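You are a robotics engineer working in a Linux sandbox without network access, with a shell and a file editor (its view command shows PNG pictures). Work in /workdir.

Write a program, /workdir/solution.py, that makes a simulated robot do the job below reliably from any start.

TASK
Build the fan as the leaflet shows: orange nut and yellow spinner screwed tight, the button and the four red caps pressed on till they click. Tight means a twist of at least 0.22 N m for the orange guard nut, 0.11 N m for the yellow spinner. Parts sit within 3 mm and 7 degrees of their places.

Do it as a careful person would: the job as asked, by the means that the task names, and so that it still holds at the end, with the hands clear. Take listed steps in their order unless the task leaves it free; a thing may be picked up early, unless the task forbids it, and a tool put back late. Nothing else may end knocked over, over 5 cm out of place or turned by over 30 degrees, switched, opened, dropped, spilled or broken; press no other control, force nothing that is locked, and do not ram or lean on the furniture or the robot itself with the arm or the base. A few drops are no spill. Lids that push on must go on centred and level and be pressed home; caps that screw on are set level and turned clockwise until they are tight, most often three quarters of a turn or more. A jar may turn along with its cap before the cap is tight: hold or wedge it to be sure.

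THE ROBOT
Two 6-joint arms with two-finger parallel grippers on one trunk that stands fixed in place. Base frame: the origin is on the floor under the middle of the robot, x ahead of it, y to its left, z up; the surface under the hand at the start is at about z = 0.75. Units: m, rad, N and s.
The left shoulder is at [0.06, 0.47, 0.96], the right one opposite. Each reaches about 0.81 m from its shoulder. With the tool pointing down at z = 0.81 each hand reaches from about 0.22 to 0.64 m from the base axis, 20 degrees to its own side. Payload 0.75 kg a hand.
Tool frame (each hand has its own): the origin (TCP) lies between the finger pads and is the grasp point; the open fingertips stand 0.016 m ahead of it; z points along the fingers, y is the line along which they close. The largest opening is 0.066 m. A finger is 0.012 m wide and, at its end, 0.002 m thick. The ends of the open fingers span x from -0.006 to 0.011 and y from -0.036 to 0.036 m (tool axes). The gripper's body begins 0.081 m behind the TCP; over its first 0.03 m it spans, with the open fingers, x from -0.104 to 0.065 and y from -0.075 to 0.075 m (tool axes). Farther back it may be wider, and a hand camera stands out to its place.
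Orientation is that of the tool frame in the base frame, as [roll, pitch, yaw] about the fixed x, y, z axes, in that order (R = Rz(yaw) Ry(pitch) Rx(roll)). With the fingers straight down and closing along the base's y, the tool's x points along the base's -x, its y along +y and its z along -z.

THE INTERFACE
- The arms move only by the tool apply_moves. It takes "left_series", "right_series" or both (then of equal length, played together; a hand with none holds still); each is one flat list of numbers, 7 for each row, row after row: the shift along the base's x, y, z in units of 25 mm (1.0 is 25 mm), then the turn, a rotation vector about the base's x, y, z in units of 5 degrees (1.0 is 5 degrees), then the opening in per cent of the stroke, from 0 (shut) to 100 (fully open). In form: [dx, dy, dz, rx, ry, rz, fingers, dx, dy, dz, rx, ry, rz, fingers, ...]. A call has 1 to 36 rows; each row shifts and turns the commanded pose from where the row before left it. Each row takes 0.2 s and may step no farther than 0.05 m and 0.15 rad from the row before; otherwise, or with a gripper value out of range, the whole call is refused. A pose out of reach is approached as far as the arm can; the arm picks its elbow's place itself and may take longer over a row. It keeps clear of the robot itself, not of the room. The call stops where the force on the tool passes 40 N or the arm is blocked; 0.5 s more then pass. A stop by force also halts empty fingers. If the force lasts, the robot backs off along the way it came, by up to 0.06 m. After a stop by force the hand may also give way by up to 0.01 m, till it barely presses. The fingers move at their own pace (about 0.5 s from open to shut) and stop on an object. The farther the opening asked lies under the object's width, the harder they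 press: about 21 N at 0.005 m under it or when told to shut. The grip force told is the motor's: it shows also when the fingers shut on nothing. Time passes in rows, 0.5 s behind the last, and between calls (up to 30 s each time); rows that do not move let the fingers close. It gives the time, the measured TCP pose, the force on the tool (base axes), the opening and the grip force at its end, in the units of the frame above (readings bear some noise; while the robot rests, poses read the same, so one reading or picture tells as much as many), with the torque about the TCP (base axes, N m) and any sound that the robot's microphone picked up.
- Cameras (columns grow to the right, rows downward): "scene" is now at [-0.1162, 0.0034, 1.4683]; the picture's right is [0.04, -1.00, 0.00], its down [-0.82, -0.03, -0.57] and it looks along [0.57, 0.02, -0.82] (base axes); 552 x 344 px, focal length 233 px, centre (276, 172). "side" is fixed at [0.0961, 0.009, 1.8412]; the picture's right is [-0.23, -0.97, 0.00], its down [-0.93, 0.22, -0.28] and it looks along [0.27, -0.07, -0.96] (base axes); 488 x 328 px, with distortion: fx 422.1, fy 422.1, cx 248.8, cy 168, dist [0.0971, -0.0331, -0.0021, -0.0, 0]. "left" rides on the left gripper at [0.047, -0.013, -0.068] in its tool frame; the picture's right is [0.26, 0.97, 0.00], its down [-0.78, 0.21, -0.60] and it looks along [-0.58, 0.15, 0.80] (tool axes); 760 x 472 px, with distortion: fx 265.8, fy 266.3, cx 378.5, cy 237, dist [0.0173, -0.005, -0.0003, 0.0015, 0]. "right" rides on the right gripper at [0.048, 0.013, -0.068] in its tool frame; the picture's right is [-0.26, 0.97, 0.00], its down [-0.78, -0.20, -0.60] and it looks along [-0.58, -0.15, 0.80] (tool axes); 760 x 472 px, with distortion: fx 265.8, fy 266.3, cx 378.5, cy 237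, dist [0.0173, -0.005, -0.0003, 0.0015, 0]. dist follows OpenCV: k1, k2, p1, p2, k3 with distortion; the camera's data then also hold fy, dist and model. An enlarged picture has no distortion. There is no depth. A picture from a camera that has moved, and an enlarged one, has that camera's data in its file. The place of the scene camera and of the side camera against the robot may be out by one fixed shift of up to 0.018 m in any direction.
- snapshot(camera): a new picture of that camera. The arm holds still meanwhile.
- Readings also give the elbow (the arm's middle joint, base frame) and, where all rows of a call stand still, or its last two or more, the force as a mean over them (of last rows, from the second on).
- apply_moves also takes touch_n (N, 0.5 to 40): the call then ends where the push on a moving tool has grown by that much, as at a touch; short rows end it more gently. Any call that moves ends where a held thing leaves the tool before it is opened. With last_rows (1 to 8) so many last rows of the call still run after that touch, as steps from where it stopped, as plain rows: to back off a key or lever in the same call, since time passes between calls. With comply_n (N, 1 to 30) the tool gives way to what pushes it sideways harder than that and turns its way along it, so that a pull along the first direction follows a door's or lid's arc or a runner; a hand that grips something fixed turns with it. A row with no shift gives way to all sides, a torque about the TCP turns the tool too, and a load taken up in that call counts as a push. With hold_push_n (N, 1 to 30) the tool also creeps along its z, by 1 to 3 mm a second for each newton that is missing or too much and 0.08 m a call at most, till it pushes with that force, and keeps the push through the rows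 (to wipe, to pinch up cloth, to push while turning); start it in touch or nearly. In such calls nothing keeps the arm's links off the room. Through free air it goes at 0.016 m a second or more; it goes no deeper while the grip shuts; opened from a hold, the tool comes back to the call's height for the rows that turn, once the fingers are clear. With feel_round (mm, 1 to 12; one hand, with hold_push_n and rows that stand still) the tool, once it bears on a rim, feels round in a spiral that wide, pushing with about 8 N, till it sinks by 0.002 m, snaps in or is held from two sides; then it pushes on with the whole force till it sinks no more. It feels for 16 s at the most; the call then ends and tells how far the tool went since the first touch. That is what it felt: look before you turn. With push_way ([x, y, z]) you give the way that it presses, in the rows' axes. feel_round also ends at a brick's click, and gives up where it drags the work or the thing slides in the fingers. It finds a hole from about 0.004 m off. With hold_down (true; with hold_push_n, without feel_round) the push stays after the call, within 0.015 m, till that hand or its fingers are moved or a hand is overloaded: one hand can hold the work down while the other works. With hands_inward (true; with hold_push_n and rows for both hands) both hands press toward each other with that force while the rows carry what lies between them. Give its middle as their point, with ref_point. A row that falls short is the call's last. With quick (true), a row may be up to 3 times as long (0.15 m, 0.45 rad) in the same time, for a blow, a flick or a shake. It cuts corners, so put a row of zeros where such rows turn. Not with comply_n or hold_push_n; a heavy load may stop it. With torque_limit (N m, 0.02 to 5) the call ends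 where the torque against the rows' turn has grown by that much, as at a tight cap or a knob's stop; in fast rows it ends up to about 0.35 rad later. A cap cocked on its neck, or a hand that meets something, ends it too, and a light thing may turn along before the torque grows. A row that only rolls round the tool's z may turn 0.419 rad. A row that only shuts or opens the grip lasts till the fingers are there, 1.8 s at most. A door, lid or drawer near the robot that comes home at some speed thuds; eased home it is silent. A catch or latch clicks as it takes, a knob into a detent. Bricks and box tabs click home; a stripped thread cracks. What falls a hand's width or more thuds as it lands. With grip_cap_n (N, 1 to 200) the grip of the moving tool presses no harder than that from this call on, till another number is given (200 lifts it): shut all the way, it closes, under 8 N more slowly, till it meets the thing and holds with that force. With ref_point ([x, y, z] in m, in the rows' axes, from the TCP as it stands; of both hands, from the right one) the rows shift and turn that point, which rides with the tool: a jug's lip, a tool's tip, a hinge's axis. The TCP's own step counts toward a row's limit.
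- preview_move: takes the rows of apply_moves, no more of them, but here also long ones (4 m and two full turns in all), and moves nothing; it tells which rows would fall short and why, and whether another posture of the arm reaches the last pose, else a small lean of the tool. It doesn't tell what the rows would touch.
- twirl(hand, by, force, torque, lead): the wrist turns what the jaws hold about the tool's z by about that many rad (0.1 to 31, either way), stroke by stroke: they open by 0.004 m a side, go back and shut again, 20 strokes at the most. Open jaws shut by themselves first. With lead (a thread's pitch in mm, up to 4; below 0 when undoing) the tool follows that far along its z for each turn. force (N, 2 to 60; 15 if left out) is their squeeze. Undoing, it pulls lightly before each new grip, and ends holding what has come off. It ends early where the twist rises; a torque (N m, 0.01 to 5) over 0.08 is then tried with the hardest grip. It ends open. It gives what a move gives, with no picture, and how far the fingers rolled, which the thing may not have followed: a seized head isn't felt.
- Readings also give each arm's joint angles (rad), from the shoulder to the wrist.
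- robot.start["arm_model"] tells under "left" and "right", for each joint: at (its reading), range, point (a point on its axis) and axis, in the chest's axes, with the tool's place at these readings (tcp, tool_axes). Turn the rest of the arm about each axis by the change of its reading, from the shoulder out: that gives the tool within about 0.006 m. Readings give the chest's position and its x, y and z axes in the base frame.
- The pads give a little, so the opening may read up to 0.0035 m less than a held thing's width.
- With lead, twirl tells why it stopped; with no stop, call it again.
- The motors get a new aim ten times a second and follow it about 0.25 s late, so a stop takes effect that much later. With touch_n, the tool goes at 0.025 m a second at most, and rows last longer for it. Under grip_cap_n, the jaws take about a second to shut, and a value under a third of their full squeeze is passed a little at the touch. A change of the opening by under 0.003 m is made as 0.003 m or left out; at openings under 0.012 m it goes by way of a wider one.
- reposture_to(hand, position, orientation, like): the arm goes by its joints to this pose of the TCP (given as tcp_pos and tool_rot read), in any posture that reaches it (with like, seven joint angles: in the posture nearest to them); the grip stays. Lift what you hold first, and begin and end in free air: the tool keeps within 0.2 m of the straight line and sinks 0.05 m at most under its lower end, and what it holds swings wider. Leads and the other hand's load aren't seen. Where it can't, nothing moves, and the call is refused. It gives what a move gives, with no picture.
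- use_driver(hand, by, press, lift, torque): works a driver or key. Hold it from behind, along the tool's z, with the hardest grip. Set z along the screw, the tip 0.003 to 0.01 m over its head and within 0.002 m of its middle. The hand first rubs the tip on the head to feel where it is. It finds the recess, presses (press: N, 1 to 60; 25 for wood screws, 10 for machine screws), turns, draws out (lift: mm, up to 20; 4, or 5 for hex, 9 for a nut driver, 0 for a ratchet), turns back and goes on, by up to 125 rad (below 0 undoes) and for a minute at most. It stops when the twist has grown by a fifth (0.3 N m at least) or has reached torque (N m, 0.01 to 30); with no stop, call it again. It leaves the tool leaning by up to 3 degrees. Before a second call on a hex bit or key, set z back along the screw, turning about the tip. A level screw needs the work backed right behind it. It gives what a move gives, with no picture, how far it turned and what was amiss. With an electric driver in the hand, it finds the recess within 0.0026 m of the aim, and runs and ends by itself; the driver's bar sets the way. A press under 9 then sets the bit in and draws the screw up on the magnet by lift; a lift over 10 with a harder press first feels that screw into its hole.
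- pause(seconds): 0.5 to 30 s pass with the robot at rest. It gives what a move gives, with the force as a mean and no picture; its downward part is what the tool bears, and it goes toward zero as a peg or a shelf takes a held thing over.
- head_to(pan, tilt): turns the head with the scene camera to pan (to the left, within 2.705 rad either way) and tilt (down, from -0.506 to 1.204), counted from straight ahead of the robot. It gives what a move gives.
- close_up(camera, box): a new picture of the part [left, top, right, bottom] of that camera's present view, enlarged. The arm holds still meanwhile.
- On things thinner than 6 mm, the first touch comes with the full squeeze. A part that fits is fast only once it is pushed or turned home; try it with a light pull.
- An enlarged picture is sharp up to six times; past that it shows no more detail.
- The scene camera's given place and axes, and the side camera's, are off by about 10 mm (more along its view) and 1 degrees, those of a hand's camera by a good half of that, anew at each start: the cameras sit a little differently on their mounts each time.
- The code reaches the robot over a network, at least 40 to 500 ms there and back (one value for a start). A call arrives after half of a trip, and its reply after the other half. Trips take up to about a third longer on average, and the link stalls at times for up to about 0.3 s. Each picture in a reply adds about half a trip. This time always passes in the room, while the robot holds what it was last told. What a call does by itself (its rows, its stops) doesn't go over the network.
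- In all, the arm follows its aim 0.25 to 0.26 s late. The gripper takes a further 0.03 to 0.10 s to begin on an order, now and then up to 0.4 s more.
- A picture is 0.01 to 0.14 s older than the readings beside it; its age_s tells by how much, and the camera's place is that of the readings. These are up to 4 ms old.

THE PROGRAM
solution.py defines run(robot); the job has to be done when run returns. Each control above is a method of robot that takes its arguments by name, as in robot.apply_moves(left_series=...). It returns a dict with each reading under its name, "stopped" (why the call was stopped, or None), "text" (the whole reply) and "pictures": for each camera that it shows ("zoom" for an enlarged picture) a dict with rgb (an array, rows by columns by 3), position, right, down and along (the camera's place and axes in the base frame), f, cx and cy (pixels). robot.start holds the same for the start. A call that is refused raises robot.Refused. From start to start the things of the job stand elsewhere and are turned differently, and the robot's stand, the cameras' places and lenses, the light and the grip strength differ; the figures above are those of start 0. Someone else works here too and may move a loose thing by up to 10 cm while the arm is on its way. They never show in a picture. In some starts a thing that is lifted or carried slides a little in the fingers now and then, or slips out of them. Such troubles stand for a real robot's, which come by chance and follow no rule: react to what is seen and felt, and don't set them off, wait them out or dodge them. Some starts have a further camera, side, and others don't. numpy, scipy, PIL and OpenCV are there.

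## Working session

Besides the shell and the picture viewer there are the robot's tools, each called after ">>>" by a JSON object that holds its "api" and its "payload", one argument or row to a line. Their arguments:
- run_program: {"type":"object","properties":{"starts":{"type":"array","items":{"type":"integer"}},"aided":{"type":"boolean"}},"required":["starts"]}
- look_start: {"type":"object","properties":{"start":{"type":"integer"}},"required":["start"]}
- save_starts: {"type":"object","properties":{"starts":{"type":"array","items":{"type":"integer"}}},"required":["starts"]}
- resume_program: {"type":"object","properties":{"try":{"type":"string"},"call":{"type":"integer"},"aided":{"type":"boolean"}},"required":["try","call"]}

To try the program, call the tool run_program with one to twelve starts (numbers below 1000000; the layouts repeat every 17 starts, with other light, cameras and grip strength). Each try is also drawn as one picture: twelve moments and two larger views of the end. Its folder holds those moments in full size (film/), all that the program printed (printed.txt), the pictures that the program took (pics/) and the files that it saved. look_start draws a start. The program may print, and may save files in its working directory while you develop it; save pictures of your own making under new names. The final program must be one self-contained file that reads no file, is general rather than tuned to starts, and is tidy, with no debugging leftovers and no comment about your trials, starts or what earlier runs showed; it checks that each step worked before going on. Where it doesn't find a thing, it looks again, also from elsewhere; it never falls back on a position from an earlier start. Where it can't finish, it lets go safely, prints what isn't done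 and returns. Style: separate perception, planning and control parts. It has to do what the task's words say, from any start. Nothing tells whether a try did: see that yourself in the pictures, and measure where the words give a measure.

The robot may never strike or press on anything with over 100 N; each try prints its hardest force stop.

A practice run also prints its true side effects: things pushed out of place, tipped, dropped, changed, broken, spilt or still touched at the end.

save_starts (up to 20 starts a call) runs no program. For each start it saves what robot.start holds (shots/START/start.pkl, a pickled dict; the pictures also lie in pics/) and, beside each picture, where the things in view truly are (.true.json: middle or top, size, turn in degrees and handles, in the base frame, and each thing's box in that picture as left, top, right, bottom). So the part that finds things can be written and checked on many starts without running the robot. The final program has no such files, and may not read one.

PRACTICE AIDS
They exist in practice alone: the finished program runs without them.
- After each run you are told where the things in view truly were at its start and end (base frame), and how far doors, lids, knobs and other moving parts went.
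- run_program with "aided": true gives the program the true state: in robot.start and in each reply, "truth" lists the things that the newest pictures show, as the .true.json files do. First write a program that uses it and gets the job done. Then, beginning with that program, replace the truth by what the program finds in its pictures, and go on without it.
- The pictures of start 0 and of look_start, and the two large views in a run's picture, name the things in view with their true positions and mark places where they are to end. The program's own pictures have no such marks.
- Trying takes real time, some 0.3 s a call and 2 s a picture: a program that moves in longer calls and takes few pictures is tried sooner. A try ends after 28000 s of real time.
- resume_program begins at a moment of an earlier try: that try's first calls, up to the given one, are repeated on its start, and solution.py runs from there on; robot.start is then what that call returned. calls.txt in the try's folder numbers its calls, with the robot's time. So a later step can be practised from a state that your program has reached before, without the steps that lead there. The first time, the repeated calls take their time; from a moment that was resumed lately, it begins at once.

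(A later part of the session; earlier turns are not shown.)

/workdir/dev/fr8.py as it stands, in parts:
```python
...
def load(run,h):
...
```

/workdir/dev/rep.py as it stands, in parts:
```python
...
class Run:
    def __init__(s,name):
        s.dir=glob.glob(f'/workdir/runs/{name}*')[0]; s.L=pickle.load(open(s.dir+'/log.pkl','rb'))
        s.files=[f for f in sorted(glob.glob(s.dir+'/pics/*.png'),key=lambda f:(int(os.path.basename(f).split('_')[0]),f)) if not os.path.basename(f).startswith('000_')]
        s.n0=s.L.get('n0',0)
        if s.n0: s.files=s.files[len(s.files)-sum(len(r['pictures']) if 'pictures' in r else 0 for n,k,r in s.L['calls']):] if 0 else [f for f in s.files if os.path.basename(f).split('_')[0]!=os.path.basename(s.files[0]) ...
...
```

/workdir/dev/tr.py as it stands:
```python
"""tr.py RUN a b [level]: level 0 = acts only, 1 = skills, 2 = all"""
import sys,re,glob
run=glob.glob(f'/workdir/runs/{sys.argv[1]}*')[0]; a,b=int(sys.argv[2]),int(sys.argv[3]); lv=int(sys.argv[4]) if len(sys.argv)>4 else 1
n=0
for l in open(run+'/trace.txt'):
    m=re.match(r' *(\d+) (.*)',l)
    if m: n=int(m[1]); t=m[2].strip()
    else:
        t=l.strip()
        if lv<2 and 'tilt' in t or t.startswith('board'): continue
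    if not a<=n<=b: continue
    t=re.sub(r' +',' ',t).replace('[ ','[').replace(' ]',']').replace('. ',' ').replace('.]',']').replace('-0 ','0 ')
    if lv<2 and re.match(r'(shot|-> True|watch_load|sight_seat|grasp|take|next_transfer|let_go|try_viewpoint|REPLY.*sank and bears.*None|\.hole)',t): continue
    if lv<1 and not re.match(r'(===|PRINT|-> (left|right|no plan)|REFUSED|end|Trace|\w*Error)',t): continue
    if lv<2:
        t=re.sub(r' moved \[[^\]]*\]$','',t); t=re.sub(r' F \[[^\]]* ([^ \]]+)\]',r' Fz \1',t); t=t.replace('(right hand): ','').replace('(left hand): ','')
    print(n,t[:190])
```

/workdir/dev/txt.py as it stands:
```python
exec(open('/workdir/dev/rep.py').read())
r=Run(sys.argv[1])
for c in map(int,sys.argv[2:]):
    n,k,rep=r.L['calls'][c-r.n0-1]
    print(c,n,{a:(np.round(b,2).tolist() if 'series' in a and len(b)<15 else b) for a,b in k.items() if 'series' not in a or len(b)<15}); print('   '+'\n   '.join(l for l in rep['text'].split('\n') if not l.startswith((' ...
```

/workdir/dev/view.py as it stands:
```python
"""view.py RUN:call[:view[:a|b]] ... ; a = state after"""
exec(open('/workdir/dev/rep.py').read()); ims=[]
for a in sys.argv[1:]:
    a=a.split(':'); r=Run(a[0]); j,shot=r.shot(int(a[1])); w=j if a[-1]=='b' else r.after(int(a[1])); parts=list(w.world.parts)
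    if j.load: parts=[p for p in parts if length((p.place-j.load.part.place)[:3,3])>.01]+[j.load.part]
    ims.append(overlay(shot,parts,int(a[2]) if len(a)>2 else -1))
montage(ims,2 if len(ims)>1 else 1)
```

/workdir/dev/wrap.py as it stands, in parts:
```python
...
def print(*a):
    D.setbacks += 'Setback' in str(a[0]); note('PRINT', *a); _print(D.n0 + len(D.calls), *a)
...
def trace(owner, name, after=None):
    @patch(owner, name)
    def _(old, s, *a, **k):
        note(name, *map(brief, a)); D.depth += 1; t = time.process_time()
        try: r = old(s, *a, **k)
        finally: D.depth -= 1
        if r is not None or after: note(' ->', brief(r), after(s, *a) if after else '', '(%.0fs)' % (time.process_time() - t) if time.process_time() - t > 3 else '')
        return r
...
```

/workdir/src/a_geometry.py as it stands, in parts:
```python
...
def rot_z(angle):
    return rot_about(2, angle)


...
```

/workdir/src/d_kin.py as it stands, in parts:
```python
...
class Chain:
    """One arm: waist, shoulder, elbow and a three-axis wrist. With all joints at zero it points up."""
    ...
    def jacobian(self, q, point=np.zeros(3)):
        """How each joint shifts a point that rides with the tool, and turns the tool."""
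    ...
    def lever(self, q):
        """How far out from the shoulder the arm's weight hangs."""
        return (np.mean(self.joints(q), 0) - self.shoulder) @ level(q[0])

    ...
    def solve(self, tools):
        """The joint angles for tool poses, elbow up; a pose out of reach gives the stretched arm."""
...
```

```bash
cd /workdir; python dev/tr.py 059_start0 718 728 2 | cut -c1-220; python dev/txt.py 059_start0 724; python dev/view.py 059_start0:720 059_start0:727 059_start0:739 059_start0:710; cat dev/wrap.py
```

```text
718 creep left -1.4 miss [0.5 1 1.4] turn [-0.2 0.1 -0] F [-1.2 -4 -0.2]
718 sight_seat cap
718 watch_load
720 shot 92 right 2
720  1.00/234 cap [311.1 -149.6 916.1] tilt 1.2 yaw -119.9 err [4.1 3.3 0.1] tilt 1 moved [-0.1 0 0.3 0.8 0 -0.2]
720 -> held [3.3 0.2 21.5] [1.4 0.2 -57.3] o 15.0
720 ->
720  0.60/111 group [359.6 -62.3 850.4] tilt 0.3 yaw -164.7 moved [0.1 -0.3 -1.6 0 0.3 0]
723 creep left -0.2 miss [0.3 0.2 0.2] turn [-0.2 -0.2 -0.2] F [-2.2 -3.8 1.7]
724 REPLY 2 (right hand): it sank and bears again, or is held from two sides; None
724 push 10 0.4 {'feel_round': 4.0} moved [0.3 4 -10.2 0.6 -0.6 0.1] F [-0.5 1 0.7] ['[-0.0019, 0.0011, -0.0079]']
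725 sight_seat cap
725 watch_load
727 shot 93 right 2
727  0.38/88 cap [309.8 -146.9 902.3] tilt 16.2 yaw -118.2 err [0.9 -0.2 2.9] tilt 29 moved [-1.7 -2.1 5.2 13.9 -6.3 1.4]
727  0.51/124 cap [309.2 -146.3 911.6] tilt 38.6 yaw -122.2 err [-1.9 -1.9 10.7] tilt 29 moved [-2.4 -1.5 14.6 31.8 -20.2 -3]
727 -> held [5.9 1.6 7] [36 3.2 -44.4] o 14.7
727 ->
727  0.76/89 group [360 -61.5 849.4] tilt 0.9 yaw -164.5 moved [0.3 0.8 -2.6 0.5 -0.8 0.1]
727 -> False
724 apply_moves {'right_series': [0.0, 0.0, 0.0, 0.0, 0.0, 0.0, 0.0, 0.0, 0.0, 0.0, 0.0, 0.0, 0.0, 0.0], 'hold_push_n': 10, 'push_way': [-0.0, -0.0, -1.0], 'feel_round': 4.0}
   time_s: 1167.6
   left_tcp_pos: [0.2847, 0.5002, 1.038]
   left_tool_rot: [3.108, 0.028, -3.136]
   left_ft_force: [0.1, -0.1, 0.3]
   left_mean force: [-0.09, 0.04, 0.03]
   left_torque: [0.0, 0.01, 0.0]
   left_opening: 0.0581
   left_finger_force: 0.1
   left_joint angles: [-0.106, -0.456, 0.0, 2.087, -0.03, 1.482, -0.099]
   left_elbow: [-0.0179, 0.462, 1.256]
   right_tcp_pos: [0.3141, -0.1518, 0.9174]
   right_tool_rot: [-3.112, -0.052, -2.041]
   right_ft_force: [-0.5, 1.0, 0.7]
   right_mean force: [1.52, 1.44, 10.14]
   right_torque: [0.16, -0.01, 0.05]
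   right_opening: 0.0147
   right_finger_force: 20.6
   right_joint angles: [0.916, 0.278, 0.0, 1.689, -0.042, 1.222, -0.171]
   right_elbow: [0.145, -0.359, 1.2319]
   right joints allow a turn about the tool's z of: [3.142, -2.793]
   the right tool went since the first touch: [-0.0019, 0.0011, -0.0079]
   stopped in row 2 (right hand): it sank and bears again, or is held from two sides; the commanded pose is now the measured one


# ---------------------------------------------------------------- development wrapper
import pickle, sys, time, base64, zlib, traceback, re
np.set_printoptions(precision=1, suppress=True, linewidth=200)
KINDS = {k.name: k for k in (FOOT, REAR, FRONT, PROPELLER, NUT, SPINNER, BUTTON, CAP)}
TRUE_NAMES = {'foot': 'fan foot with motor', 'rear guard': 'rear guard', 'front guard': 'front guard', 'propeller': 'blue propeller',
              'nut': 'orange guard nut', 'spinner': 'yellow spinner', 'button': 'black push button', 'cap': 'red guard cap'}
RESUME = @RESUME@
STOP = @STOP@
class D:
    calls = []; shots = []; states = []; lines = []; pics = 0; job = None; truth = []; n0 = 0; depth = 0; t0 = time.time(); setbacks = 0
_print = print
def note(*a):
    D.lines.append('%4d %s' % (D.n0 + len(D.calls), '  ' * D.depth + ' '.join(str(x) for x in a)))
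def print(*a):
    D.setbacks += 'Setback' in str(a[0]); note('PRINT', *a); _print(D.n0 + len(D.calls), *a)
def dump_world(w):
    if w is None: return None
    return dict(board=w.board, foot=w.foot.place, loose=[(p.kind.name, p.place) for p in w.loose], fitted=[(STEPS.index(s), p.place) for s, p in w.fitted.items()])
def load_world(d):
    return World(d['board'], Part(FOOT, squared(d['foot'])), [Part(KINDS[n], squared(p)) for n, p in d['loose']], {STEPS[i]: Part(STEPS[i].kind, squared(p)) for i, p in d['fitted']})
def dump_lens(l): return l and dict(told=l.told, errors=l.errors.copy(), gains=l.gains)
def dump_job(j):
    return dict(call=D.n0 + len(D.calls), world=dump_world(j.world), scene=dump_lens(j.scene), station=j.station, surveyed=j.surveyed,
                pending=j.pending and STEPS.index(j.pending), fast=j.fastened, strokes=j.strokes, start=D.start,
                load=j.load and dict(side=j.load.arm.side, kind=j.load.kind.name, held=j.load.held, hold=j.load.plan.hold),
                arms={s: dict(lens=dump_lens(a.lens), aim=a.aim, aim_known=a.aim_known, lead=a.lead, sag=a.sag, fingers=a.fingers) for s, a in j.arms.items()},
                readings={k: v for k, v in j.link.readings.items() if k not in ('pictures', 'truth', 'text')})
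def load_job(robot, d):
    j = Job.__new__(Job); j.link = Link(robot); j.link.readings = d['readings']; j.arms = {}
    for s, v in d['arms'].items():
        a = j.arms[s] = Arm.__new__(Arm); a.link, a.side, a.chain = j.link, s, Chain(d['start'], s)
        a.lens = Lens(v['lens']['told'], a.chain); a.lens.errors[:], a.lens.gains = v['lens']['errors'], v['lens']['gains']
        for k in ('aim', 'aim_known', 'lead', 'sag', 'fingers'): setattr(a, k, v[k])
    j.chains = {s: a.chain for s, a in j.arms.items()}
    j.scene = Lens(d['scene']['told']); j.scene.errors, j.scene.gains = d['scene']['errors'], d['scene']['gains']
    j.world = d['world'] and load_world(d['world']); j.station, j.surveyed = d['station'], d['surveyed']; j.pending = None if d.get('pending') is None else STEPS[d['pending']]; j.fastened = int(d.get('fast') or 0); j.strokes = d.get('strokes', 0)
    if d['load']:
        l = d['load']; p = Part(KINDS[l['kind']], j.arms[l['side']].tool @ l['held']); j.load = Load(j.arms[l['side']], p, l['held'], Transfer(0, l['side'], p, l.get('hold')))
    return j
def patch(owner, name):
    def deco(f):
        old = owner[name] if isinstance(owner, dict) else getattr(owner, name)
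        new = lambda *a, **k: f(old, *a, **k)
        if isinstance(owner, dict): owner[name] = new
        else: setattr(owner, name, new)
    return deco
G = globals()
@patch(Link, 'call')
def _(old, s, name, **k):
    try: r = old(s, name, **k)
    except Setback as e:
        note('REFUSED', name, e); raise
    D.calls.append((name, k, {a: b for a, b in r.items() if a not in ('pictures',)}))
    D.pics += len(r.get('pictures') or {})
    if r.get('truth') is not None and name in ('snapshot',): D.truth = r['truth']
    if r.get('stopped') or r.get('heard'): note('REPLY', re.sub('stopped in row|the commanded pose.*', '', str(r.get('stopped'))), r.get('heard'))
    return r
def versus(kind, place):
    best = None
    for t in D.truth:
        if t['name'] == TRUE_NAMES.get(kind.name):
            c = middle_of(kind, place) if kind is not FOOT else apply(place, [.0293, 0, .078])
            e = (c - t['centre']) * 1e3
            if best is None or length(e) < length(best[0]): best = e, t
    return '' if best is None else 'err %s tilt %s' % (best[0], best[1].get('tilt')) + (' yaw %s' % best[1].get('yaw') if kind in (REAR, FRONT) else '')
def show(kind, p): return '%s %s tilt %.1f yaw %.1f %s' % (kind.name, p[:3, 3] * 1e3, tilt_of(p) / DEG, heading(p[:3, 0]) / DEG, versus(kind, p))
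D.quiet = False
@patch(G, 'measure')
def _(old, shot, kind, guess, *a, **k):
    f = old(shot, kind, guess, *a, **k)
    if not D.quiet: note('. %.2f/%d' % (f.share, f.count), show(kind, f.place), 'moved', difference(f.place, guess) * [1e3, 1e3, 1e3, 57.3, 57.3, 57.3])
    return f
@patch(G, 'settle_small')
def _(old, shot, kind, *a):
    q, D.quiet = D.quiet, True; f = old(shot, kind, *a); D.quiet = q
    note('.s %.2f/%d' % (f.share, f.count), show(kind, f.place)); return f
@patch(G, 'hole_contrast')
def _(old, *a):
    r = old(*a); note('.hole %.2f' % r); return r
@patch(G, 'sight_fingers')
def _(old, *a):
    r = old(*a); note('.fingers', r and '%.2f/%d' % (r.fit.share, r.fit.count)); return r
@patch(Crew, 'shoot')
def _(old, s, camera, lens, subjects=(), opening=None):
    first = D.pics; shot = old(s, camera, lens, subjects, opening)
    note('shot', len(D.shots), camera, len(shot.views))
    D.shots.append(dict(camera=camera, first=first, count=len(shot.views), opening=opening, state=dump_job(s), stack=[f.name for f in traceback.extract_stack() if f.name not in ('_', '<lambda>')][-5:]))
    return shot
def brief(x):
    if isinstance(x, Transfer):
        return 'no plan' if not x.part else '%s %s tilt %.0f cost %.1f %s' % (x.side, show(x.part.kind, x.part.place), angle_between(x.hold[:3, 2], -UP) / DEG * np.sign(-x.hold[2, 0] + 1e-9), x.cost,
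            'step %d' % STEPS.index(x.step) if x.step else 'to %s' % (x.spot[:3, 3] * 1e3))
    if isinstance(x, Step): return x.kind.name
    if isinstance(x, Arm): return x.side
    if isinstance(x, Part): return x.kind.name
    if isinstance(x, (float, np.floating)): return '%.4f' % x
    if isinstance(x, np.ndarray): return str(x[:3, 3] * 1e3) if x.shape == (4, 4) else str(x * 1e3) if x.size < 7 else ''
    if isinstance(x, (tuple,)): return ' '.join(map(brief, x))
    return '' if isinstance(x, (Shot, list, World, dict)) else str(x)
def trace(owner, name, after=None):
    @patch(owner, name)
    def _(old, s, *a, **k):
        note(name, *map(brief, a)); D.depth += 1; t = time.process_time()
        try: r = old(s, *a, **k)
        finally: D.depth -= 1
        if r is not None or after: note(' ->', brief(r), after(s, *a) if after else '', '(%.0fs)' % (time.process_time() - t) if time.process_time() - t > 3 else '')
        return r
for n in 'grasp take set_down drag bring_home insert height_on_seat centre_over screw_on push_on let_go sight_seat recover put_back next_transfer try_viewpoint'.split(): trace(Job, n)
trace(Job, 'watch_load', lambda s, *a: 'held %s %s o %.1f' % (s.load.held[:3, 3] * 1e3, s.load.held[:3, 2] / DEG, s.load.arm.opening * 1e3))
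trace(Job, 'survey', lambda s: '\n      '.join([''] + [show(p.kind, p.place) for p in s.world.parts] + ['board %s %.1f' % (s.world.board[:3, 3] * 1e3, heading(s.world.board[:3, 0]) / DEG)]))
trace(Job, 'calibrate_arm', lambda s, a, *_: '%s %s scene %s' % (a.lens.errors[:3] * 1e3, a.lens.errors[3:] / DEG, s.scene.errors[:6] * [1e3, 1e3, 1e3, 57, 57, 57]))
for n in ('tighten',): trace(Job, n, lambda s, a, *_: 'twist %.2f q6 %.2f' % (a.twist, a.angles[5]))
@patch(Arm, 'push')
def _(old, s, *a, **k):
    before = s.tool; old(s, *a, **k); t = s.link.readings['text']; note('push', *a, k, 'moved', difference(s.tool, before) * [1e3, 1e3, 1e3, 57, 57, 57], 'F', np.array(s.reading('ft_force')), re.findall('first touch: (.*)', t))
trace(G, 'plan_station')
@patch(Arm, 'creep')
def _(old, s, target, point=np.zeros(3), *a, **k):
    r = old(s, target, point, *a, **k); note('creep left %.1f miss %s turn %s F %s' % (r * 1e3, s.miss(target, point) * 1e3, difference(target, s.tool)[3:] / DEG, np.array(s.reading('ft_force')))); return r
@patch(Arm, 'shut')
def _(old, s, *a):
    before = s.tool; old(s, *a); note('shut %.1f moved %s' % (s.opening * 1e3, (s.tool - before)[:3, 3] * 1e3))
class Halt(BaseException): pass
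@patch(Job, 'act')
def _(old, s):
    D.states.append(dump_job(s)); note('=== act', len(D.states) - 1, 'cpu %.0f wall %.0f' % (time.process_time(), time.time() - D.t0)); save()
    if STOP and eval(STOP): raise Halt
    return old(s)
@patch(Job, '__init__')
def _(old, s, robot):
    if RESUME:
        d = pickle.loads(zlib.decompress(base64.b64decode(RESUME))); D.start, D.n0 = d['start'], d['call']; s.__dict__ = load_job(robot, d).__dict__; s.begin = lambda: None
    else:
        D.start = {k: robot.start[k] for k in ('arm_model', 'chest position', 'chest axes')}; old(s, robot)
    D.job = s
def save():
    open('trace.txt', 'w').write('\n'.join(D.lines) + '\n')
    pickle.dump(dict(n0=D.n0, calls=D.calls, shots=D.shots, states=D.states), open('log.pkl', 'wb'))
_run = run
def run(robot):
    try: _run(robot)
    except Halt: _print('halted')
    except Exception: note(traceback.format_exc()); _print(traceback.format_exc()[-700:])
    finally:
        note('end cpu %.0f wall %.0f' % (time.process_time(), time.time() - D.t0)); save(); _print('calls', len(D.calls), 'cpu %.0f wall %.0f' % (time.process_time(), time.time() - D.t0))
```

View /workdir/tmp/m.png

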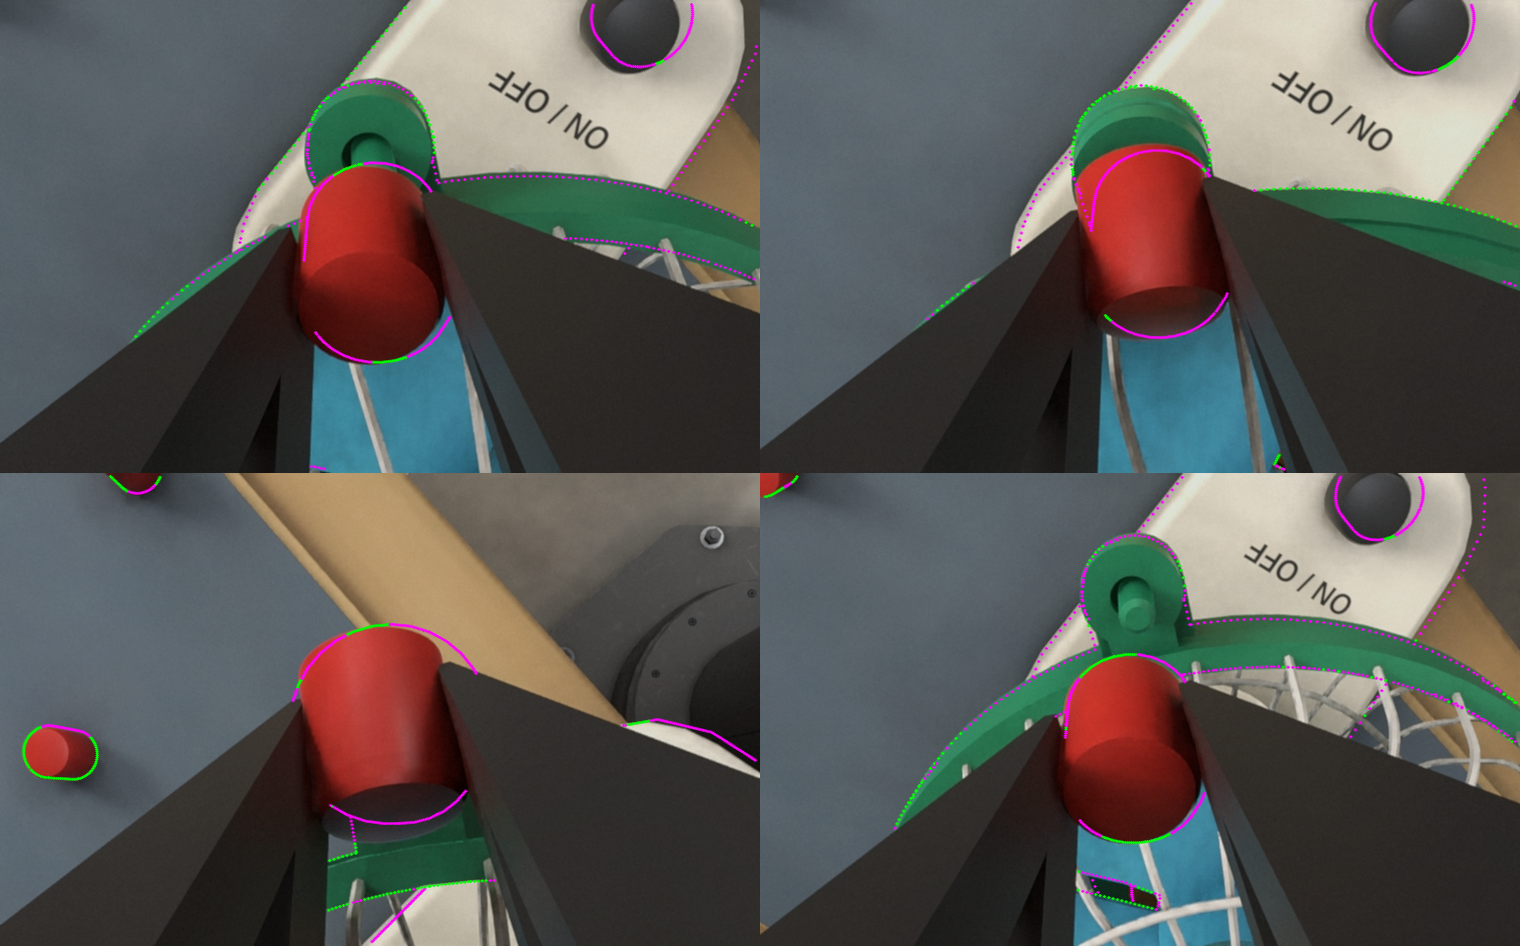

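```bash
cd /workdir; sed -i "s#s.dir=glob.glob(f'/workdir/runs/{name}\*')\[0\]#s.dir=sorted(glob.glob(f'/workdir/runs/{name}*'))[0]#" dev/rep.py; sed -i "s#run=glob.glob(f'/workdir/runs/{sys.argv\[1\]}\*')\[0\]#run=sorted(glob.glob(f'/workdir/runs/{sys.argv[1]}*'))[0]#" dev/tr.py; grep -n "glob.glob(f'/workdir/runs" dev/{txt,calls,tight,build}.py | cut -c1-200
cat > dev/drift.py <<'E'
import pickle,glob,re,sys,numpy as np
from scipy.spatial.transform import Rotation as R
np.set_printoptions(precision=1,suppress=True,linewidth=200)
rows=[]
for d in sorted(glob.glob('/workdir/runs/%s*'%sys.argv[1])):
    L=pickle.load(open(d+'/log.pkl','rb')); C=L['calls']; tr=open(d+'/trace.txt').read().split('\n')
    for i,(n,k,r) in enumerate(C):
        if 'feel_round' in k:
            side='left' if 'left_series' in k else 'right'
            p=next(c[2] for c in C[:i][::-1] if side+'_tcp_pos' in c[2])
            m=re.findall(r'first touch: (\[.*\])',r['text'])
            mv=(np.array(r[side+'_tcp_pos'])-p[side+'_tcp_pos'])*1e3
            ft=np.array(eval(m[0]))*1e3 if m else np.full(3,np.nan)
            kind=[l for l in tr if re.match(r' *\d+ +insert',l) and int(l.split()[0])<=i+1+L['n0']][-1].split()[2]
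            print(d.split('/')[-1],i+1,kind[:4],side[0],'drift',mv-ft,'since',ft,'F',np.array(p[side+'_ft_force']),str(r.get('heard'))[:12],re.sub('.*hand\): |; the.*','',str(r['stopped']))[:14])
E
python dev/drift.py 059 | cut -c5-
```

```text
dev/build.py:8:        run,k=o['resume'].split(':'); L=pickle.load(open(glob.glob(f'/workdir/runs/{run}*')[0]+'/log.pkl','rb')); d=L['shots'][int(k[1:])]['state'] if k[0]=='s' else L['states'][int(k)]
start0 112 butt r drift [-0.  -0.2 -0.6] since [-0.3 -0.9 -7.4] F [4.5 4.7 2.3] snap it sank and be
start0 342 nut r drift [-0.2  0.2 -4.2] since [-0.4  0.  -6. ] F [1.1 1.3 2.2] None it sank and be
start0 531 spin r drift [ 0.3  0.1 -6.6] since [ 5.1 -6.2 -1. ] F [-1.2 -0.2  2.1] None None
start0 686 fron r drift [ -0.1  -0.3 -13.5] since [ 0.2 -1.5 -1.1] F [6.  7.6 2.2] None None
start0 724 cap r drift [ 2.2  2.9 -2.3] since [-1.9  1.1 -7.9] F [-2.2 -3.8  1.7] None it sank and be
start0 743 cap r drift [-0.4 -0.3 -0.1] since [ 1.9 -2.1 -1.7] F [-15.4 -18.7  17.3] None None
start0 760 cap r drift [-0.1 -0.5 -1.8] since [-4.4 -7.8 -7.5] F [-0.4  0.3  2.5] None it sank and be
start0 785 cap r drift [ 0.3 -0.2 -0.3] since [-11.1  -6.4  -7.8] F [-4.3 -6.7  6.8] None None
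start0 806 cap r drift [ 0.1  0.3 -0.2] since [-5.6  5.1  1.3] F [-0.8 -1.6 15. ] None None
start1 227 butt l drift [ 1.6 -1.3 -9.2] since [-0.4  0.3 -1. ] F [-9.9  8.4  2.3] snap it sank and be
start1 309 nut r drift [ 1.6  1.6 -0.7] since [ 0.6  0.1 -5.9] F [ -8.8 -13.6  -0.9] None it sank and be
start1 483 spin r drift [ 1.7  3.  -0.3] since [-3.  -3.1 -5.3] F [ -7.9 -15.3  -2.6] None it sank and be
start1 625 fron r drift [ -0.2   0.7 -14.2] since [ 0.7  0.9 -0.6] F [ 6.6 13.6  1.1] None None
start1 662 cap l drift [ 0.2 -0.7 -9.2] since [-0.3  0.5 -0.9] F [ 2.6 -1.7  1.4] snap it sank and be
start1 703 cap l drift [-0.2 -0.6 -8.3] since [-0.5  0.5 -0.9] F [0.7 0.9 2.4] snap it sank and be
start1 750 cap r drift [-0.5  0.  -2.5] since [-1.  -0.3 -6.6] F [2.1 7.1 2.3] snap it sank and be
start1 791 cap r drift [-0.2  0.7 -5.9] since [-0.5 -0.5 -0.8] F [4.2 4.9 4. ] snap it sank and be
start10 93 butt l drift [ 0.4 -0.8 -8.8] since [-0.2  0.5 -1. ] F [-10.2  10.    1.3] snap it sank and be
start10 310 nut r drift [ 0.5  1.7 -3.3] since [-1.  -0.1 -7.5] F [ -7.1 -11.9   0.6] None it sank and be
start10 501 spin r drift [ 0.9  0.5 -6.3] since [ 0.5  0.4 -0.6] F [11.5 15.2  0.1] None None
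start10 644 fron r drift [  0.4   1.4 -14.4] since [ 1.  -1.8 -0.6] F [5.5 6.1 0. ] None None
start10 680 cap r drift [-0.3  0.3 -9.7] since [ 0.2 -0.4 -0.6] F [1.4 0.5 2.1] snap it sank and be
start10 721 cap r drift [ 0.6  0.4 -5.2] since [ 0.1 -0.6 -0.8] F [-0.4 -1.2  1.1] snap it sank and be
start10 774 cap r drift [ 1.2  1.1 -0.9] since [-2.8  1.7 -8.7] F [15.7 15.2  0.3] snap it sank and be
start10 814 cap r drift [ 0.8  1.  -6.7] since [ 0.9  3.2 -1.9] F [11.3 14.2  1.7] snap it sank and be
start11 226 butt r drift [-0.3  0.9 -0.3] since [-0.9 -0.8 -7.3] F [2.8 6.3 0.6] snap it sank and be
start11 308 nut r drift [  0.2   0.3 -10.3] since [-0.2 -0.6 -0.1] F [0.4 1.3 1.8] None it sank and be
start11 528 spin r drift [-0.2  0.5 -3.5] since [-0.1  0.3 -3.1] F [1.1 3.2 3.5] None it sank and be
start11 665 fron r drift [ -0.2   0.6 -14. ] since [-0.8  0.5 -0.6] F [1.9 3.4 1.8] None None
start11 701 cap r drift [ 0.1  0.  -9. ] since [-0.3 -0.2 -0.8] F [1.1 3.3 2.5] snap it sank and be
start11 739 cap r drift [ 0.2  0.1 -8.1] since [ 0.4  0.1 -0.8] F [0.5 0.3 3. ] snap it sank and be
start11 776 cap r drift [ 1.5  0.6 -3. ] since [-1.3 -0.6 -7.3] F [-8.1 -5.2 -0.8] snap it sank and be
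start11 816 cap r drift [ 0.9  1.  -1.8] since [ 3.6 -0.2 -7.5] F [3.3 3.5 1.2] None it sank and be
start2 101 butt l drift [ 0.7 -1.3 -6.4] since [-0.4  0.2 -1. ] F [-3.9  4.6  3.7] snap it sank and be
start2 342 nut l drift [ 1.4 -2.4 -4.4] since [-1.1  0.9 -8.9] F [-8.7 12.8 -1.1] None it sank and be
start2 552 spin r drift [-0.3  0.2 -4.3] since [-0.6  3.3 -5.6] F [ 8.5 14.8  0.8] None it sank and be
start2 724 fron r drift [  2.8   1.4 -14.6] since [-1.4  8.3  1.6] F [-5.3 -5.3 -3.7] None None
start2 746 fron r drift [ 0.   0.7 -1.1] since [ -2.1  -1.6 -12.5] F [ 7.7  7.6 -0.8] None it sank and be
start2 781 cap r drift [ 0.2  1.3 -9.5] since [-0.3 -0.5 -0.8] F [-0.8 -2.2  0.8] snap it sank and be
start2 820 cap r drift [-0.1  0.7 -5.7] since [ 1.2  0.2 -1.1] F [5.9 5.3 4.1] snap it sank and be
start2 853 cap l drift [ 0.3 -0.8 -8.2] since [ 1.6  0.5 -1.5] F [ 15.6 -10.5   1.4] snap it sank and be
start2 890 cap r drift [ 0.2  0.6 -3.4] since [ 0.4  1.1 -1.3] F [ 8.2 11.7  2.3] snap it sank and be
start3 93 butt l drift [ 0.2 -0.4 -3.7] since [-1.3  0.7 -7.8] F [-11.5  13.7   1.3] snap it sank and be
start3 277 nut r drift [ 1.4  1.8 -0.8] since [-2.6 -1.5 -9.9] F [ 1.3 -0.1  2.1] None it sank and be
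start3 532 spin r drift [ 1.9  2.1 -1.5] since [-3.6 -3.1 -5.9] F [-11.9 -12.1  -2.8] None it sank and be
start3 709 fron r drift [ 1.3  1.6 -1.7] since [ -0.8  -0.2 -11.8] F [ -9.8 -13.   -3.4] None it sank and be
start3 746 cap r drift [-0.1  0.5 -9. ] since [-0.2 -0.4 -0.8] F [ 1.3 -0.2  3.1] snap it sank and be
start3 784 cap r drift [ 0.4  1.  -9. ] since [-0.2 -0.1 -1. ] F [3.9 2.6 3. ] snap it sank and be
start3 830 cap r drift [ 1.8  3.7 -3. ] since [-0.2  2.2 -8.3] F [-12.5 -15.6  -1.9] snap it sank and be
start3 869 cap r drift [ 2.4  2.6 -8. ] since [-0.2  0.  -0.9] F [-8.4 -8.9 -1. ] snap it sank and be
start4 231 butt r drift [ 0.5  0.7 -7.8] since [ 0.1  0.5 -1.4] F [-10.2 -10.9   2.8] snap it sank and be
start4 311 nut r drift [ 0.3  0.6 -3.6] since [ 0.6 -0.6 -6.2] F [2.  4.4 2.8] None it sank and be
start4 577 spin l drift [ 0.  -0.2 -0.6] since [-1.6  0.7 -4.5] F [ 3.2 -3.4  3.9] None it sank and be
start4 698 fron r drift [ -0.5   1.3 -15. ] since [ 0.   1.3 -1.7] F [ 7.9 14.1  1.7] None None
start4 737 cap l drift [ 1.  -0.1 -7.3] since [ 0.1  0.5 -0.9] F [ 4.8 -5.1  2. ] snap it sank and be
start4 777 cap l drift [-0.1 -0.4 -3.1] since [-1.  -0.3 -7.3] F [ 0.8 -0.6  3.8] snap it sank and be
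start4 819 cap r drift [ 0.4 -0.4 -0.4] since [ 0.1 -1.  -6.9] F [ 4.8 11.4  5.5] snap it sank and be
start4 859 cap r drift [ 1.   1.4 -6.9] since [-0.3  0.  -0.9] F [4.8 4.9 3. ] snap it sank and be
start5 97 butt r drift [-0.3  0.2 -6. ] since [-0.2  0.  -1.2] F [7.1 9.2 2. ] snap it sank and be
start5 397 nut r drift [ 0.3  0.  -3.7] since [-0.2 -0.4 -7. ] F [2.5 1.6 2.7] None it sank and be
start5 634 spin r drift [ 1.1  0.8 -2.5] since [ 0.4 -2.3 -5.1] F [-0.9  0.1  2.9] None None
start5 784 fron r drift [ -0.3  -0.3 -14. ] since [ 0.8 -3.8  0.8] F [12.1 11.6  2.2] None None
start5 820 cap r drift [ 0.2  1.2 -8.4] since [-0.5  0.  -0.8] F [-0.5 -1.   2.9] snap it sank and be
start5 859 cap r drift [ 0.6  0.2 -7. ] since [ 3.2  1.9 -2.2] F [11.2 10.   2.2] snap it sank and be
start5 902 cap r drift [  2.7   0.1 -11.3] since [ 0.8  0.4 -1.1] F [-3.2 -4.4  1.1] snap it sank and be
start5 940 cap r drift [ -0.7   2.2 -11.2] since [-0.5  0.  -0.9] F [-1.3 -2.   1.6] snap it sank and be
start6 93 butt r drift [ 0.   0.6 -0.8] since [-1.3 -0.6 -7.7] F [ -8.1 -13.4   1.3] snap it sank and be
start6 238 nut r drift [ -0.3   1.1 -10.2] since [ 2.5 -1.1 -0.1] F [ 0.1 -0.4  2.6] None None
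start6 448 spin r drift [-0.4 -0.9 -2.8] since [-0.6 -2.6 -3.1] F [-0.2 -0.1  3.2] None it sank and be
start6 596 fron r drift [ -0.2   1.1 -14. ] since [-0.1  5.1  0.9] F [4.4 6.7 1.9] None None
start6 633 cap r drift [ -0.7   1.  -10.7] since [-0.4  0.  -0.8] F [1.2 0.2 3.7] snap it sank and be
start6 671 cap r drift [ 2.8  0.7 -2.4] since [ 1.5 -0.1 -6.8] F [-6.7 -5.1  1.4] snap it sank and be
start6 708 cap r drift [ 1.1  0.9 -8.6] since [ 0.  -0.7 -1.1] F [ 7.4  9.9 -0.4] snap it sank and be
start6 747 cap r drift [-0.4 -0.1 -8.6] since [-0.1  0.3 -0.6] F [2.6 9.8 3.5] snap it sank and be
start7 268 butt r drift [ 0.4  1.1 -9.2] since [-0.4 -0.1 -0.8] F [ 0.9 -0.4  2.4] snap it sank and be
start7 381 nut l drift [ 1.7 -2.4 -4.9] since [-0.9 -1.1 -5.3] F [-6.6  9.1  0.8] None it sank and be
start7 577 spin r drift [ -0.5   0.4 -12.7] since [3.  4.5 0.4] F [3.6 4.1 1.9] None None
start7 685 fron r drift [  0.1   2.2 -12.9] since [2.2 1.2 0.2] F [-0.3 -3.3  1.4] None None
start7 722 cap r drift [  1.1   1.6 -12.1] since [-0.7 -0.2 -1. ] F [ 9.4 10.5  1.7] snap it sank and be
start7 768 cap r drift [ 1.8  1.8 -8.8] since [ 0.1  0.2 -1. ] F [-5.9 -6.5  0.2] snap it sank and be
start7 806 cap r drift [ 1.4  0.3 -7.2] since [ 0.3 -0.2 -0.8] F [0.  1.6 2. ] snap it sank and be
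start7 848 cap r drift [-0.4  1.1 -6.6] since [-0.6 -0.3 -0.9] F [2.4 2.3 2.6] snap it sank and be
start8 98 butt r drift [ 1.   0.8 -2.8] since [ 1.3  0.5 -6.6] F [-11.3 -14.4   2.6] None it sank and be
start8 385 nut r drift [  0.6  -1.  -12.5] since [-4.7 -2.7  0.3] F [-0.1 -0.5  2.1] None None
start8 612 spin r drift [ 0.8 -0.4 -4.8] since [-0.1  0.  -0.9] F [3.  2.9 3.1] None None
start8 725 fron r drift [  0.6   0.3 -14.9] since [2.7 4.  0.4] F [8.5 7.6 1.1] None None
start8 764 cap r drift [-0.1 -0.2 -9.7] since [-0.2 -0.4 -0.8] F [2.1 1.9 3.8] snap it sank and be
start8 803 cap r drift [ 1.1  0.4 -9.8] since [-0.3 -0.5 -0.8] F [3.2 3.1 2.4] snap it sank and be
start8 844 cap r drift [  1.4   0.8 -12.9] since [-0.5 -0.3 -0.8] F [10.4  9.4  2.6] snap it sank and be
start8 883 cap r drift [ 2.1  1.9 -9.1] since [ 0.7  0.8 -1.6] F [-11.7 -12.2  -1.6] snap it sank and be
start9 90 butt r drift [-0.2  0.3 -1. ] since [-0.8 -0.4 -6.9] F [ -6.8 -11.4   1.6] snap it sank and be
start9 226 nut r drift [ 0.4  1.8 -2.8] since [-1.1 -0.8 -6.6] F [-1.4 -2.3  2.3] None it sank and be
start9 404 spin r drift [-0.8 -0.4 -7.1] since [ 6.2 -9.4 -0.5] F [1.5 0.5 3.3] None None
start9 553 fron r drift [ -0.6   0.4 -13.8] since [-0.4  4.8  0.8] F [2.8 2.3 2.7] None None
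start9 590 cap r drift [  0.3  -0.8 -12.7] since [ 0.3 -0.1 -0.8] F [0.9 1.7 3.5] snap it sank and be
start9 626 cap r drift [ 0.3 -0.  -8.2] since [ 0.8 -0.5 -1. ] F [1.8 0.9 3.7] snap it sank and be
start9 671 cap r drift [ 2.4  3.  -5.4] since [-0.3 -0.5 -0.9] F [-11.  -12.9  -2. ] snap it sank and be
start9 719 cap r drift [ 0.9  2.3 -5.1] since [-0.3 -0.5 -0.9] F [ -5.1 -10.9  -2.1] snap it sank and be/workdir/dev/drift.py:15: SyntaxWarning: invalid escape sequence '\)'
  print(d.split('/')[-1],i+1,kind[:4],side[0],'drift',mv-ft,'since',ft,'F',np.array(p[side+'_ft_force']),str(r.get('heard'))[:12],re.sub('.*hand\): |; the.*','',str(r['stopped']))[:14])
```

```bash
cd /workdir; cat dev/off.py; cat > dev/drift2.py <<'E'
exec(open('/workdir/dev/rep.py').read())
np.set_printoptions(precision=2,suppress=True,linewidth=200)
X=[];Y=[];S=[];T=[]
for d in sorted(glob.glob('/workdir/runs/059*'))+sorted(glob.glob('/workdir/runs/058*')):
    L=pickle.load(open(d+'/log.pkl','rb')); C=L['calls']; st=L['states'][0]['start']; ch={s:Chain(st,s) for s in('left','right')}
    def tq(p,side):
        c=ch[side]; q=c.signs*np.array(p[side+'_joint angles'])[Chain.MOVING]; J=c.jacobian(q)
        return q,J,-J.T@np.r_[p[side+'_ft_force'],p[side+'_torque']]
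    for s in L['shots']:
        s=s['state']
        for side,a in s['arms'].items():
            if a['aim_known']:
                q,J,t=tq(s['readings'],side); c=ch[side]
                S.append(np.r_[(c.solve(a['aim'])-q)*1e3,t,c.lever(q),a['lead']*1e3,a['sag']*1e3])
    for i,(n,k,r) in enumerate(C):
        if 'feel_round' in k and k['hold_push_n']==10:
            side='left' if 'left_series' in k else 'right'
            p=next(c[2] for c in C[:i][::-1] if side+'_tcp_pos' in c[2])
            m=re.findall(r'first touch: (\[.*\])',r['text'])
            if not m: continue
            dr=(np.array(r[side+'_tcp_pos'])-p[side+'_tcp_pos'])*1e3-np.array(eval(m[0]))*1e3
            q,J,t=tq(p,side); u=np.linalg.solve(J,[0,0,-1,0,0,0]); dr=rot_z(-q[0])@dr
            X.append(t);Y.append(dr); T.append(u)
S=np.array(S);X=np.array(X);Y=np.array(Y);T=np.array(T)
print(len(S))
for j in range(6):
    A=np.c_[S[:,6+j],S[:,12],np.ones(len(S))]; ok=np.abs(S[:,j])<100; b=np.linalg.lstsq(A[ok],S[ok,j],rcond=None)[0]
    print(j,'mrad/Nm, lever, const',b,'res',np.std((S[:,j]-A@b)[ok]),'tau pct',np.percentile(S[:,6+j],[2,16,50,84,98]),'corr lead',np.corrcoef(S[:,6+j],S[:,13+j])[0,1])
print('down dir',T.mean(0),T.std(0))
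ok=Y[:,2]<-1.5
for k in (0,1):
    A=np.c_[X,np.ones(len(X))][ok]; b=np.linalg.lstsq(A,Y[ok,k],rcond=None)[0]; print(k,b,'std',Y[ok,k].std(),'res',np.std(Y[ok,k]-A@b))
for i in np.argsort(Y[:,0]): 
    if ok[i]: print(Y[i],X[i],T[i][[1,2,4]])
E
python dev/drift2.py 2>&1 | cut -c1-200
```

```text
import sys,pickle,glob,json,os,time
for f in sorted(glob.glob('/workdir/src/[a-z]_*.py')):
    exec(compile(open(f).read(),f,'exec'))
np.set_printoptions(precision=3,suppress=True,linewidth=200)
def draw(view,items,scale=1):
    im=np.clip(view.rgb,0,255).astype(np.uint8)[:,:,::-1].copy()
    im=cv2.resize(im,None,fx=scale,fy=scale,interpolation=cv2.INTER_CUBIC)
    for px,col in items:
        for p in px:
            if np.abs(p).max()<5000: cv2.circle(im,tuple(np.round(((p+.5)*scale-.5)*16).astype(int).tolist()),14,col,-1,cv2.LINE_AA,4)
    return im
def montage(ims,cols,out='/workdir/tmp/m.png',scale=1):
    ims=[cv2.resize(i,None,fx=scale,fy=scale,interpolation=cv2.INTER_AREA) for i in ims]
    H=max(i.shape[0] for i in ims); W=max(i.shape[1] for i in ims); rows=(len(ims)+cols-1)//cols
    M=np.zeros((rows*H,cols*W,3),np.uint8)
    for k,i in enumerate(ims): M[k//cols*H:k//cols*H+i.shape[0],k%cols*W:k%cols*W+i.shape[1]]=i
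    cv2.imwrite(out,M)
def load_views(run,gains):
    st,log=pickle.load(open(run+'/log.pkl','rb')); out=[]; last=st; 
    for n,k,r in log:
        if n=='snapshot': out.append(dict(cam=k['camera'],read=last,views=[View(r['pictures'][k['camera']],gains[k['camera']])]))
        elif n=='close_up' and out: out[-1]['views'].append(View(r['pictures']['zoom'],gains[k['camera']]))
        else: last=r
    return st,out
def mat_gains(st,B):
    G={}
    for c in ('left','right','scene'):
        v=View(st['pictures'][c]); g=np.mgrid[-.13:.13:30j,-.37:.37:70j].reshape(2,-1).T
        px=v.project(apply(inverse(v.told),np.c_[g+B[:2],np.full(len(g),.757)])); px=px[v.inside(px)]
        col=v.colours(px[None])[0]; col=col[col.mean(1)>55]; G[c]=MAT_COLOUR/np.median(col,0)
    return G

def truth(k):
    T={}
    for f in sorted(glob.glob(f'/workdir/shots/{k}/pics/*.true.json')):
        D={}
        for t in json.load(open(f))['things']: D.setdefault(t['name'],[]).append(t)
        for n in D:
            if len(D[n])>len(T.get(n,[])): T[n]=D[n]
    return T
def shaft(t):
    a=(t['yaw']-90)*DEG; return np.array(t['centre'])-level(a)*0.0293,a
Traceback (most recent call last):
  File "/workdir/dev/drift2.py", line 19, in <module>
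    m=re.findall(r'first touch: (\[.*\])',r['text'])
      ^^
NameError: name 're' is not defined. Did you forget to import 're'?
```

```bash
cd /workdir; sed -i '1s/^import sys,/import re,sys,/' dev/off.py; python dev/drift2.py 2>&1 | cut -c1-200
```

```text
3936
0 mrad/Nm, lever, const [ 5.62  0.49 -0.  ] res 4.371683032163499 tau pct [-0.71 -0.24  0.    0.25  0.66] corr lead 0.3754811686998732
1 mrad/Nm, lever, const [  2.27 -35.05  -5.85] res 9.239385014119128 tau pct [-2.82 -1.77 -0.09  0.19  1.78] corr lead 0.07697883163018082
2 mrad/Nm, lever, const [ 2.42 -5.46 -7.96] res 6.050162887530893 tau pct [-4.41 -2.29  0.12  1.6   3.79] corr lead 0.7205376843330904
3 mrad/Nm, lever, const [ 0.5  -0.78  0.25] res 2.999025350349334 tau pct [-0.34 -0.16 -0.    0.16  0.37] corr lead -0.03949790632366248
4 mrad/Nm, lever, const [-0.24  1.16 -0.99] res 4.801864377031148 tau pct [-3.66 -1.5   0.14  0.92  3.18] corr lead -0.1650654754325733
5 mrad/Nm, lever, const [51.26  3.16 -1.14] res 4.711990365749671 tau pct [-0.14 -0.09 -0.01  0.08  0.13] corr lead 0.735968095552945
down dir [-0.    0.63  2.44 -0.07 -3.    0.1 ] [0.   0.53 0.72 0.39 0.26 0.78]
0 [ 0.16 -0.22 -0.89 -0.35  0.76  0.04  1.82] std 1.1396129188935535 res 0.6829946809446993
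1 [ 0.36 -0.22  0.33 -0.77 -0.29  2.38  0.09] std 0.6082066890593534 res 0.5441738716642675
[-0.47 -0.21 -1.8 ] [-0.15  0.93  0.31  0.03 -0.44 -0.07] [ 0.83  1.87 -2.66]
[ -0.46  -0.72 -12.7 ] [-0.17  1.33  1.41 -0.13  0.22  0.07] [ 1.13  1.91 -3.03]
[-0.22 -0.06 -9.7 ] [0.06 1.78 1.75 0.05 0.44 0.1 ] [ 0.83  2.07 -2.89]
[-0.21  0.35 -8.6 ] [-0.98  1.97  2.95  0.29  1.79  0.11] [ 0.44  2.55 -2.79]
[-0.18  0.47 -2.5 ] [-0.59  1.4   2.26  0.09  1.4  -0.03] [ 0.43  2.57 -2.91]
[ 0.04 -0.09 -9.  ] [-0.3   1.29  1.4   0.01  0.57  0.1 ] [ 0.46  2.53 -2.96]
[ 0.07  0.42 -9.7 ] [0.41 0.99 0.89 0.24 0.19 0.01] [ 0.85  2.03 -2.88]
[ 0.14  0.4  -2.5 ] [0.13 1.6  1.46 0.22 0.2  0.07] [ 1.47  1.81 -3.22]
[ 0.18 -0.37 -3.1 ] [-0.07  1.47  1.46  0.19  0.28  0.03] [ 1.63  1.69 -3.05]
[ 0.18  1.16 -6.6 ] [-0.12  1.17  1.56 -0.37  0.48 -0.06] [ 1.23  1.62 -2.55]
[ 0.2  -0.11 -8.1 ] [ 0.25  1.09  0.83 -0.06 -0.06 -0.15] [ 1.17  1.84 -3.01]
[ 0.2 -0.6 -8.3] [-0.41  1.01  0.81 -0.07  0.19 -0.06] [ 1.63  1.66 -3.05]
[ 0.24 -0.18 -8.2 ] [ 0.1   1.8   1.51 -0.01  0.29  0.13] [ 0.72  2.18 -2.85]
[ 0.32  0.63 -5.7 ] [-0.03  2.36  2.84 -0.41  1.48 -0.08] [ 0.42  2.59 -2.87]
[ 0.35  0.64 -5.9 ] [ 0.1   2.47  2.64 -0.34  1.29 -0.07] [ 0.52  2.4  -2.78]
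[ 0.36  0.36 -9.  ] [0.46 1.34 1.   0.26 0.06 0.08] [ 1.04  1.89 -2.92]
[  0.45   1.14 -10.7 ] [0.31 1.4  1.22 0.17 0.1  0.04] [ 1.23  1.88 -3.1 ]
[  0.45   0.23 -10.8 ] [-0.3   0.91  3.28 -0.17  2.74 -0.01] [ 0.26  2.87 -3.12]
[ 0.59 -0.23 -7.  ] [-1.02  1.56  3.22 -0.07  2.87  0.11] [-0.35  3.99 -3.56]
[ 0.61  0.17 -3.4 ] [ 0.94  1.68  2.97 -0.11  2.78 -0.12] [-0.75  4.79 -3.89]
[ 0.62 -0.38 -9.2 ] [-0.19  0.9   1.1  -0.2   0.66  0.01] [ 0.18  3.01 -3.14]
[ 0.71 -0.47 -8.2 ] [-2.19  1.16  3.53 -0.05  3.66  0.13] [-0.1   3.52 -3.03]
[ 0.72 -0.09 -5.2 ] [ 0.29  0.57  0.1   0.16 -0.19  0.05] [ 0.53  2.42 -2.95]
[ 0.76  0.66 -7.3 ] [ 0.29  1.16  2.02 -0.02  1.29 -0.05] [ 0.37  2.67 -2.99]
[ 0.86 -0.03 -2.1 ] [0.35 1.63 1.69 0.37 0.23 0.03] [ 1.67  1.73 -3.06]
[ 0.91  0.8  -8.4 ] [ 0.13  1.21  0.44  0.04 -0.32  0.09] [ 0.93  1.96 -2.89]
[ 0.92  0.56 -9.  ] [ 0.23  1.61  2.03  0.04  0.89 -0.03] [ 0.73  2.15 -2.87]
[ 0.97 -1.06 -7.2 ] [-0.31  0.87  0.9  -0.11  0.2  -0.07] [ 1.01  1.91 -2.91]
[ 1.12 -0.33 -9.8 ] [-0.28  1.24  1.6   0.    0.72 -0.11] [ 0.5   2.48 -2.95]
[ 1.16  0.61 -9.5 ] [ 0.43  0.41 -0.29  0.01 -0.35 -0.12] [ 0.9   2.01 -2.91]
[ 1.28  0.   -6.7 ] [ 1.29  1.48  3.62 -0.16  3.52 -0.09] [-0.2   3.71 -3.28]
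[ 1.34 -0.15 -1.8 ] [ 0.34  0.68  1.54  0.19  0.78 -0.07] [ 0.96  1.83 -2.72]
[ 1.37 -0.37 -8.6 ] [ 0.01 -0.06  2.39  0.05  2.23 -0.11] [ 0.37  2.68 -3.03]
[  1.57   1.69 -11.2 ] [-0.09  0.59 -0.27 -0.02 -0.58  0.18] [ 0.72  2.14 -2.76]
[  1.58  -0.3  -12.9 ] [-0.7   1.87  3.26 -0.08  2.69  0.1 ] [-0.29  3.88 -3.56]
[ 1.59 -0.28 -3.  ] [-0.52 -0.71 -2.73  0.3  -1.88 -0.08] [ 0.88  1.93 -2.65]
[ 1.72  0.11 -6.9 ] [ 0.53  1.73  2.34  0.09  1.28 -0.1 ] [ 0.41  2.61 -3.02]
[  1.92   0.26 -12.1 ] [-0.49  1.29  3.34  0.03  2.71 -0.03] [ 0.2   2.97 -3.12]
[  2.    -1.82 -11.3 ] [ 0.45  0.38 -0.78  0.2  -1.06 -0.06] [ 0.15  3.06 -3.15]
[ 2.15  0.05 -1.7 ] [-0.21  0.61 -1.04 -0.11 -0.94  0.03] [ 1.21  1.84 -3.04]
[ 2.47  0.09 -5.1 ] [-0.09 -1.36 -3.54 -0.09 -2.29  0.11] [ 0.69  2.19 -2.88]
[ 2.51 -0.4  -8.8 ] [-0.95 -0.18 -1.74 -0.22 -1.72  0.1 ] [ 0.27  2.85 -3.07]
[ 2.68 -1.06 -2.4 ] [-0.21  0.29 -1.92  0.08 -1.78 -0.08] [ 0.85  1.99 -2.76]
[ 2.83 -0.11 -9.1 ] [-0.64 -1.47 -3.67  0.19 -3.37 -0.09] [-0.06  3.44 -3.21]
[ 3.53 -0.3  -8.  ] [-1.35 -0.87 -2.86 -0.03 -2.3   0.02] [ 0.49  2.46 -2.82]
[ 3.64  0.05 -2.3 ] [ 0.25  0.41 -1.01  0.04 -1.02  0.04] [ 1.17  1.83 -3.  ]
[ 3.84  0.03 -5.4 ] [-0.31 -1.59 -4.15 -0.06 -3.37 -0.08] [ 0.19  2.99 -3.17]
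[ 3.99  1.01 -3.  ] [ 0.98 -1.7  -4.33  0.   -3.79  0.1 ] [ 0.03  3.28 -3.24]
```

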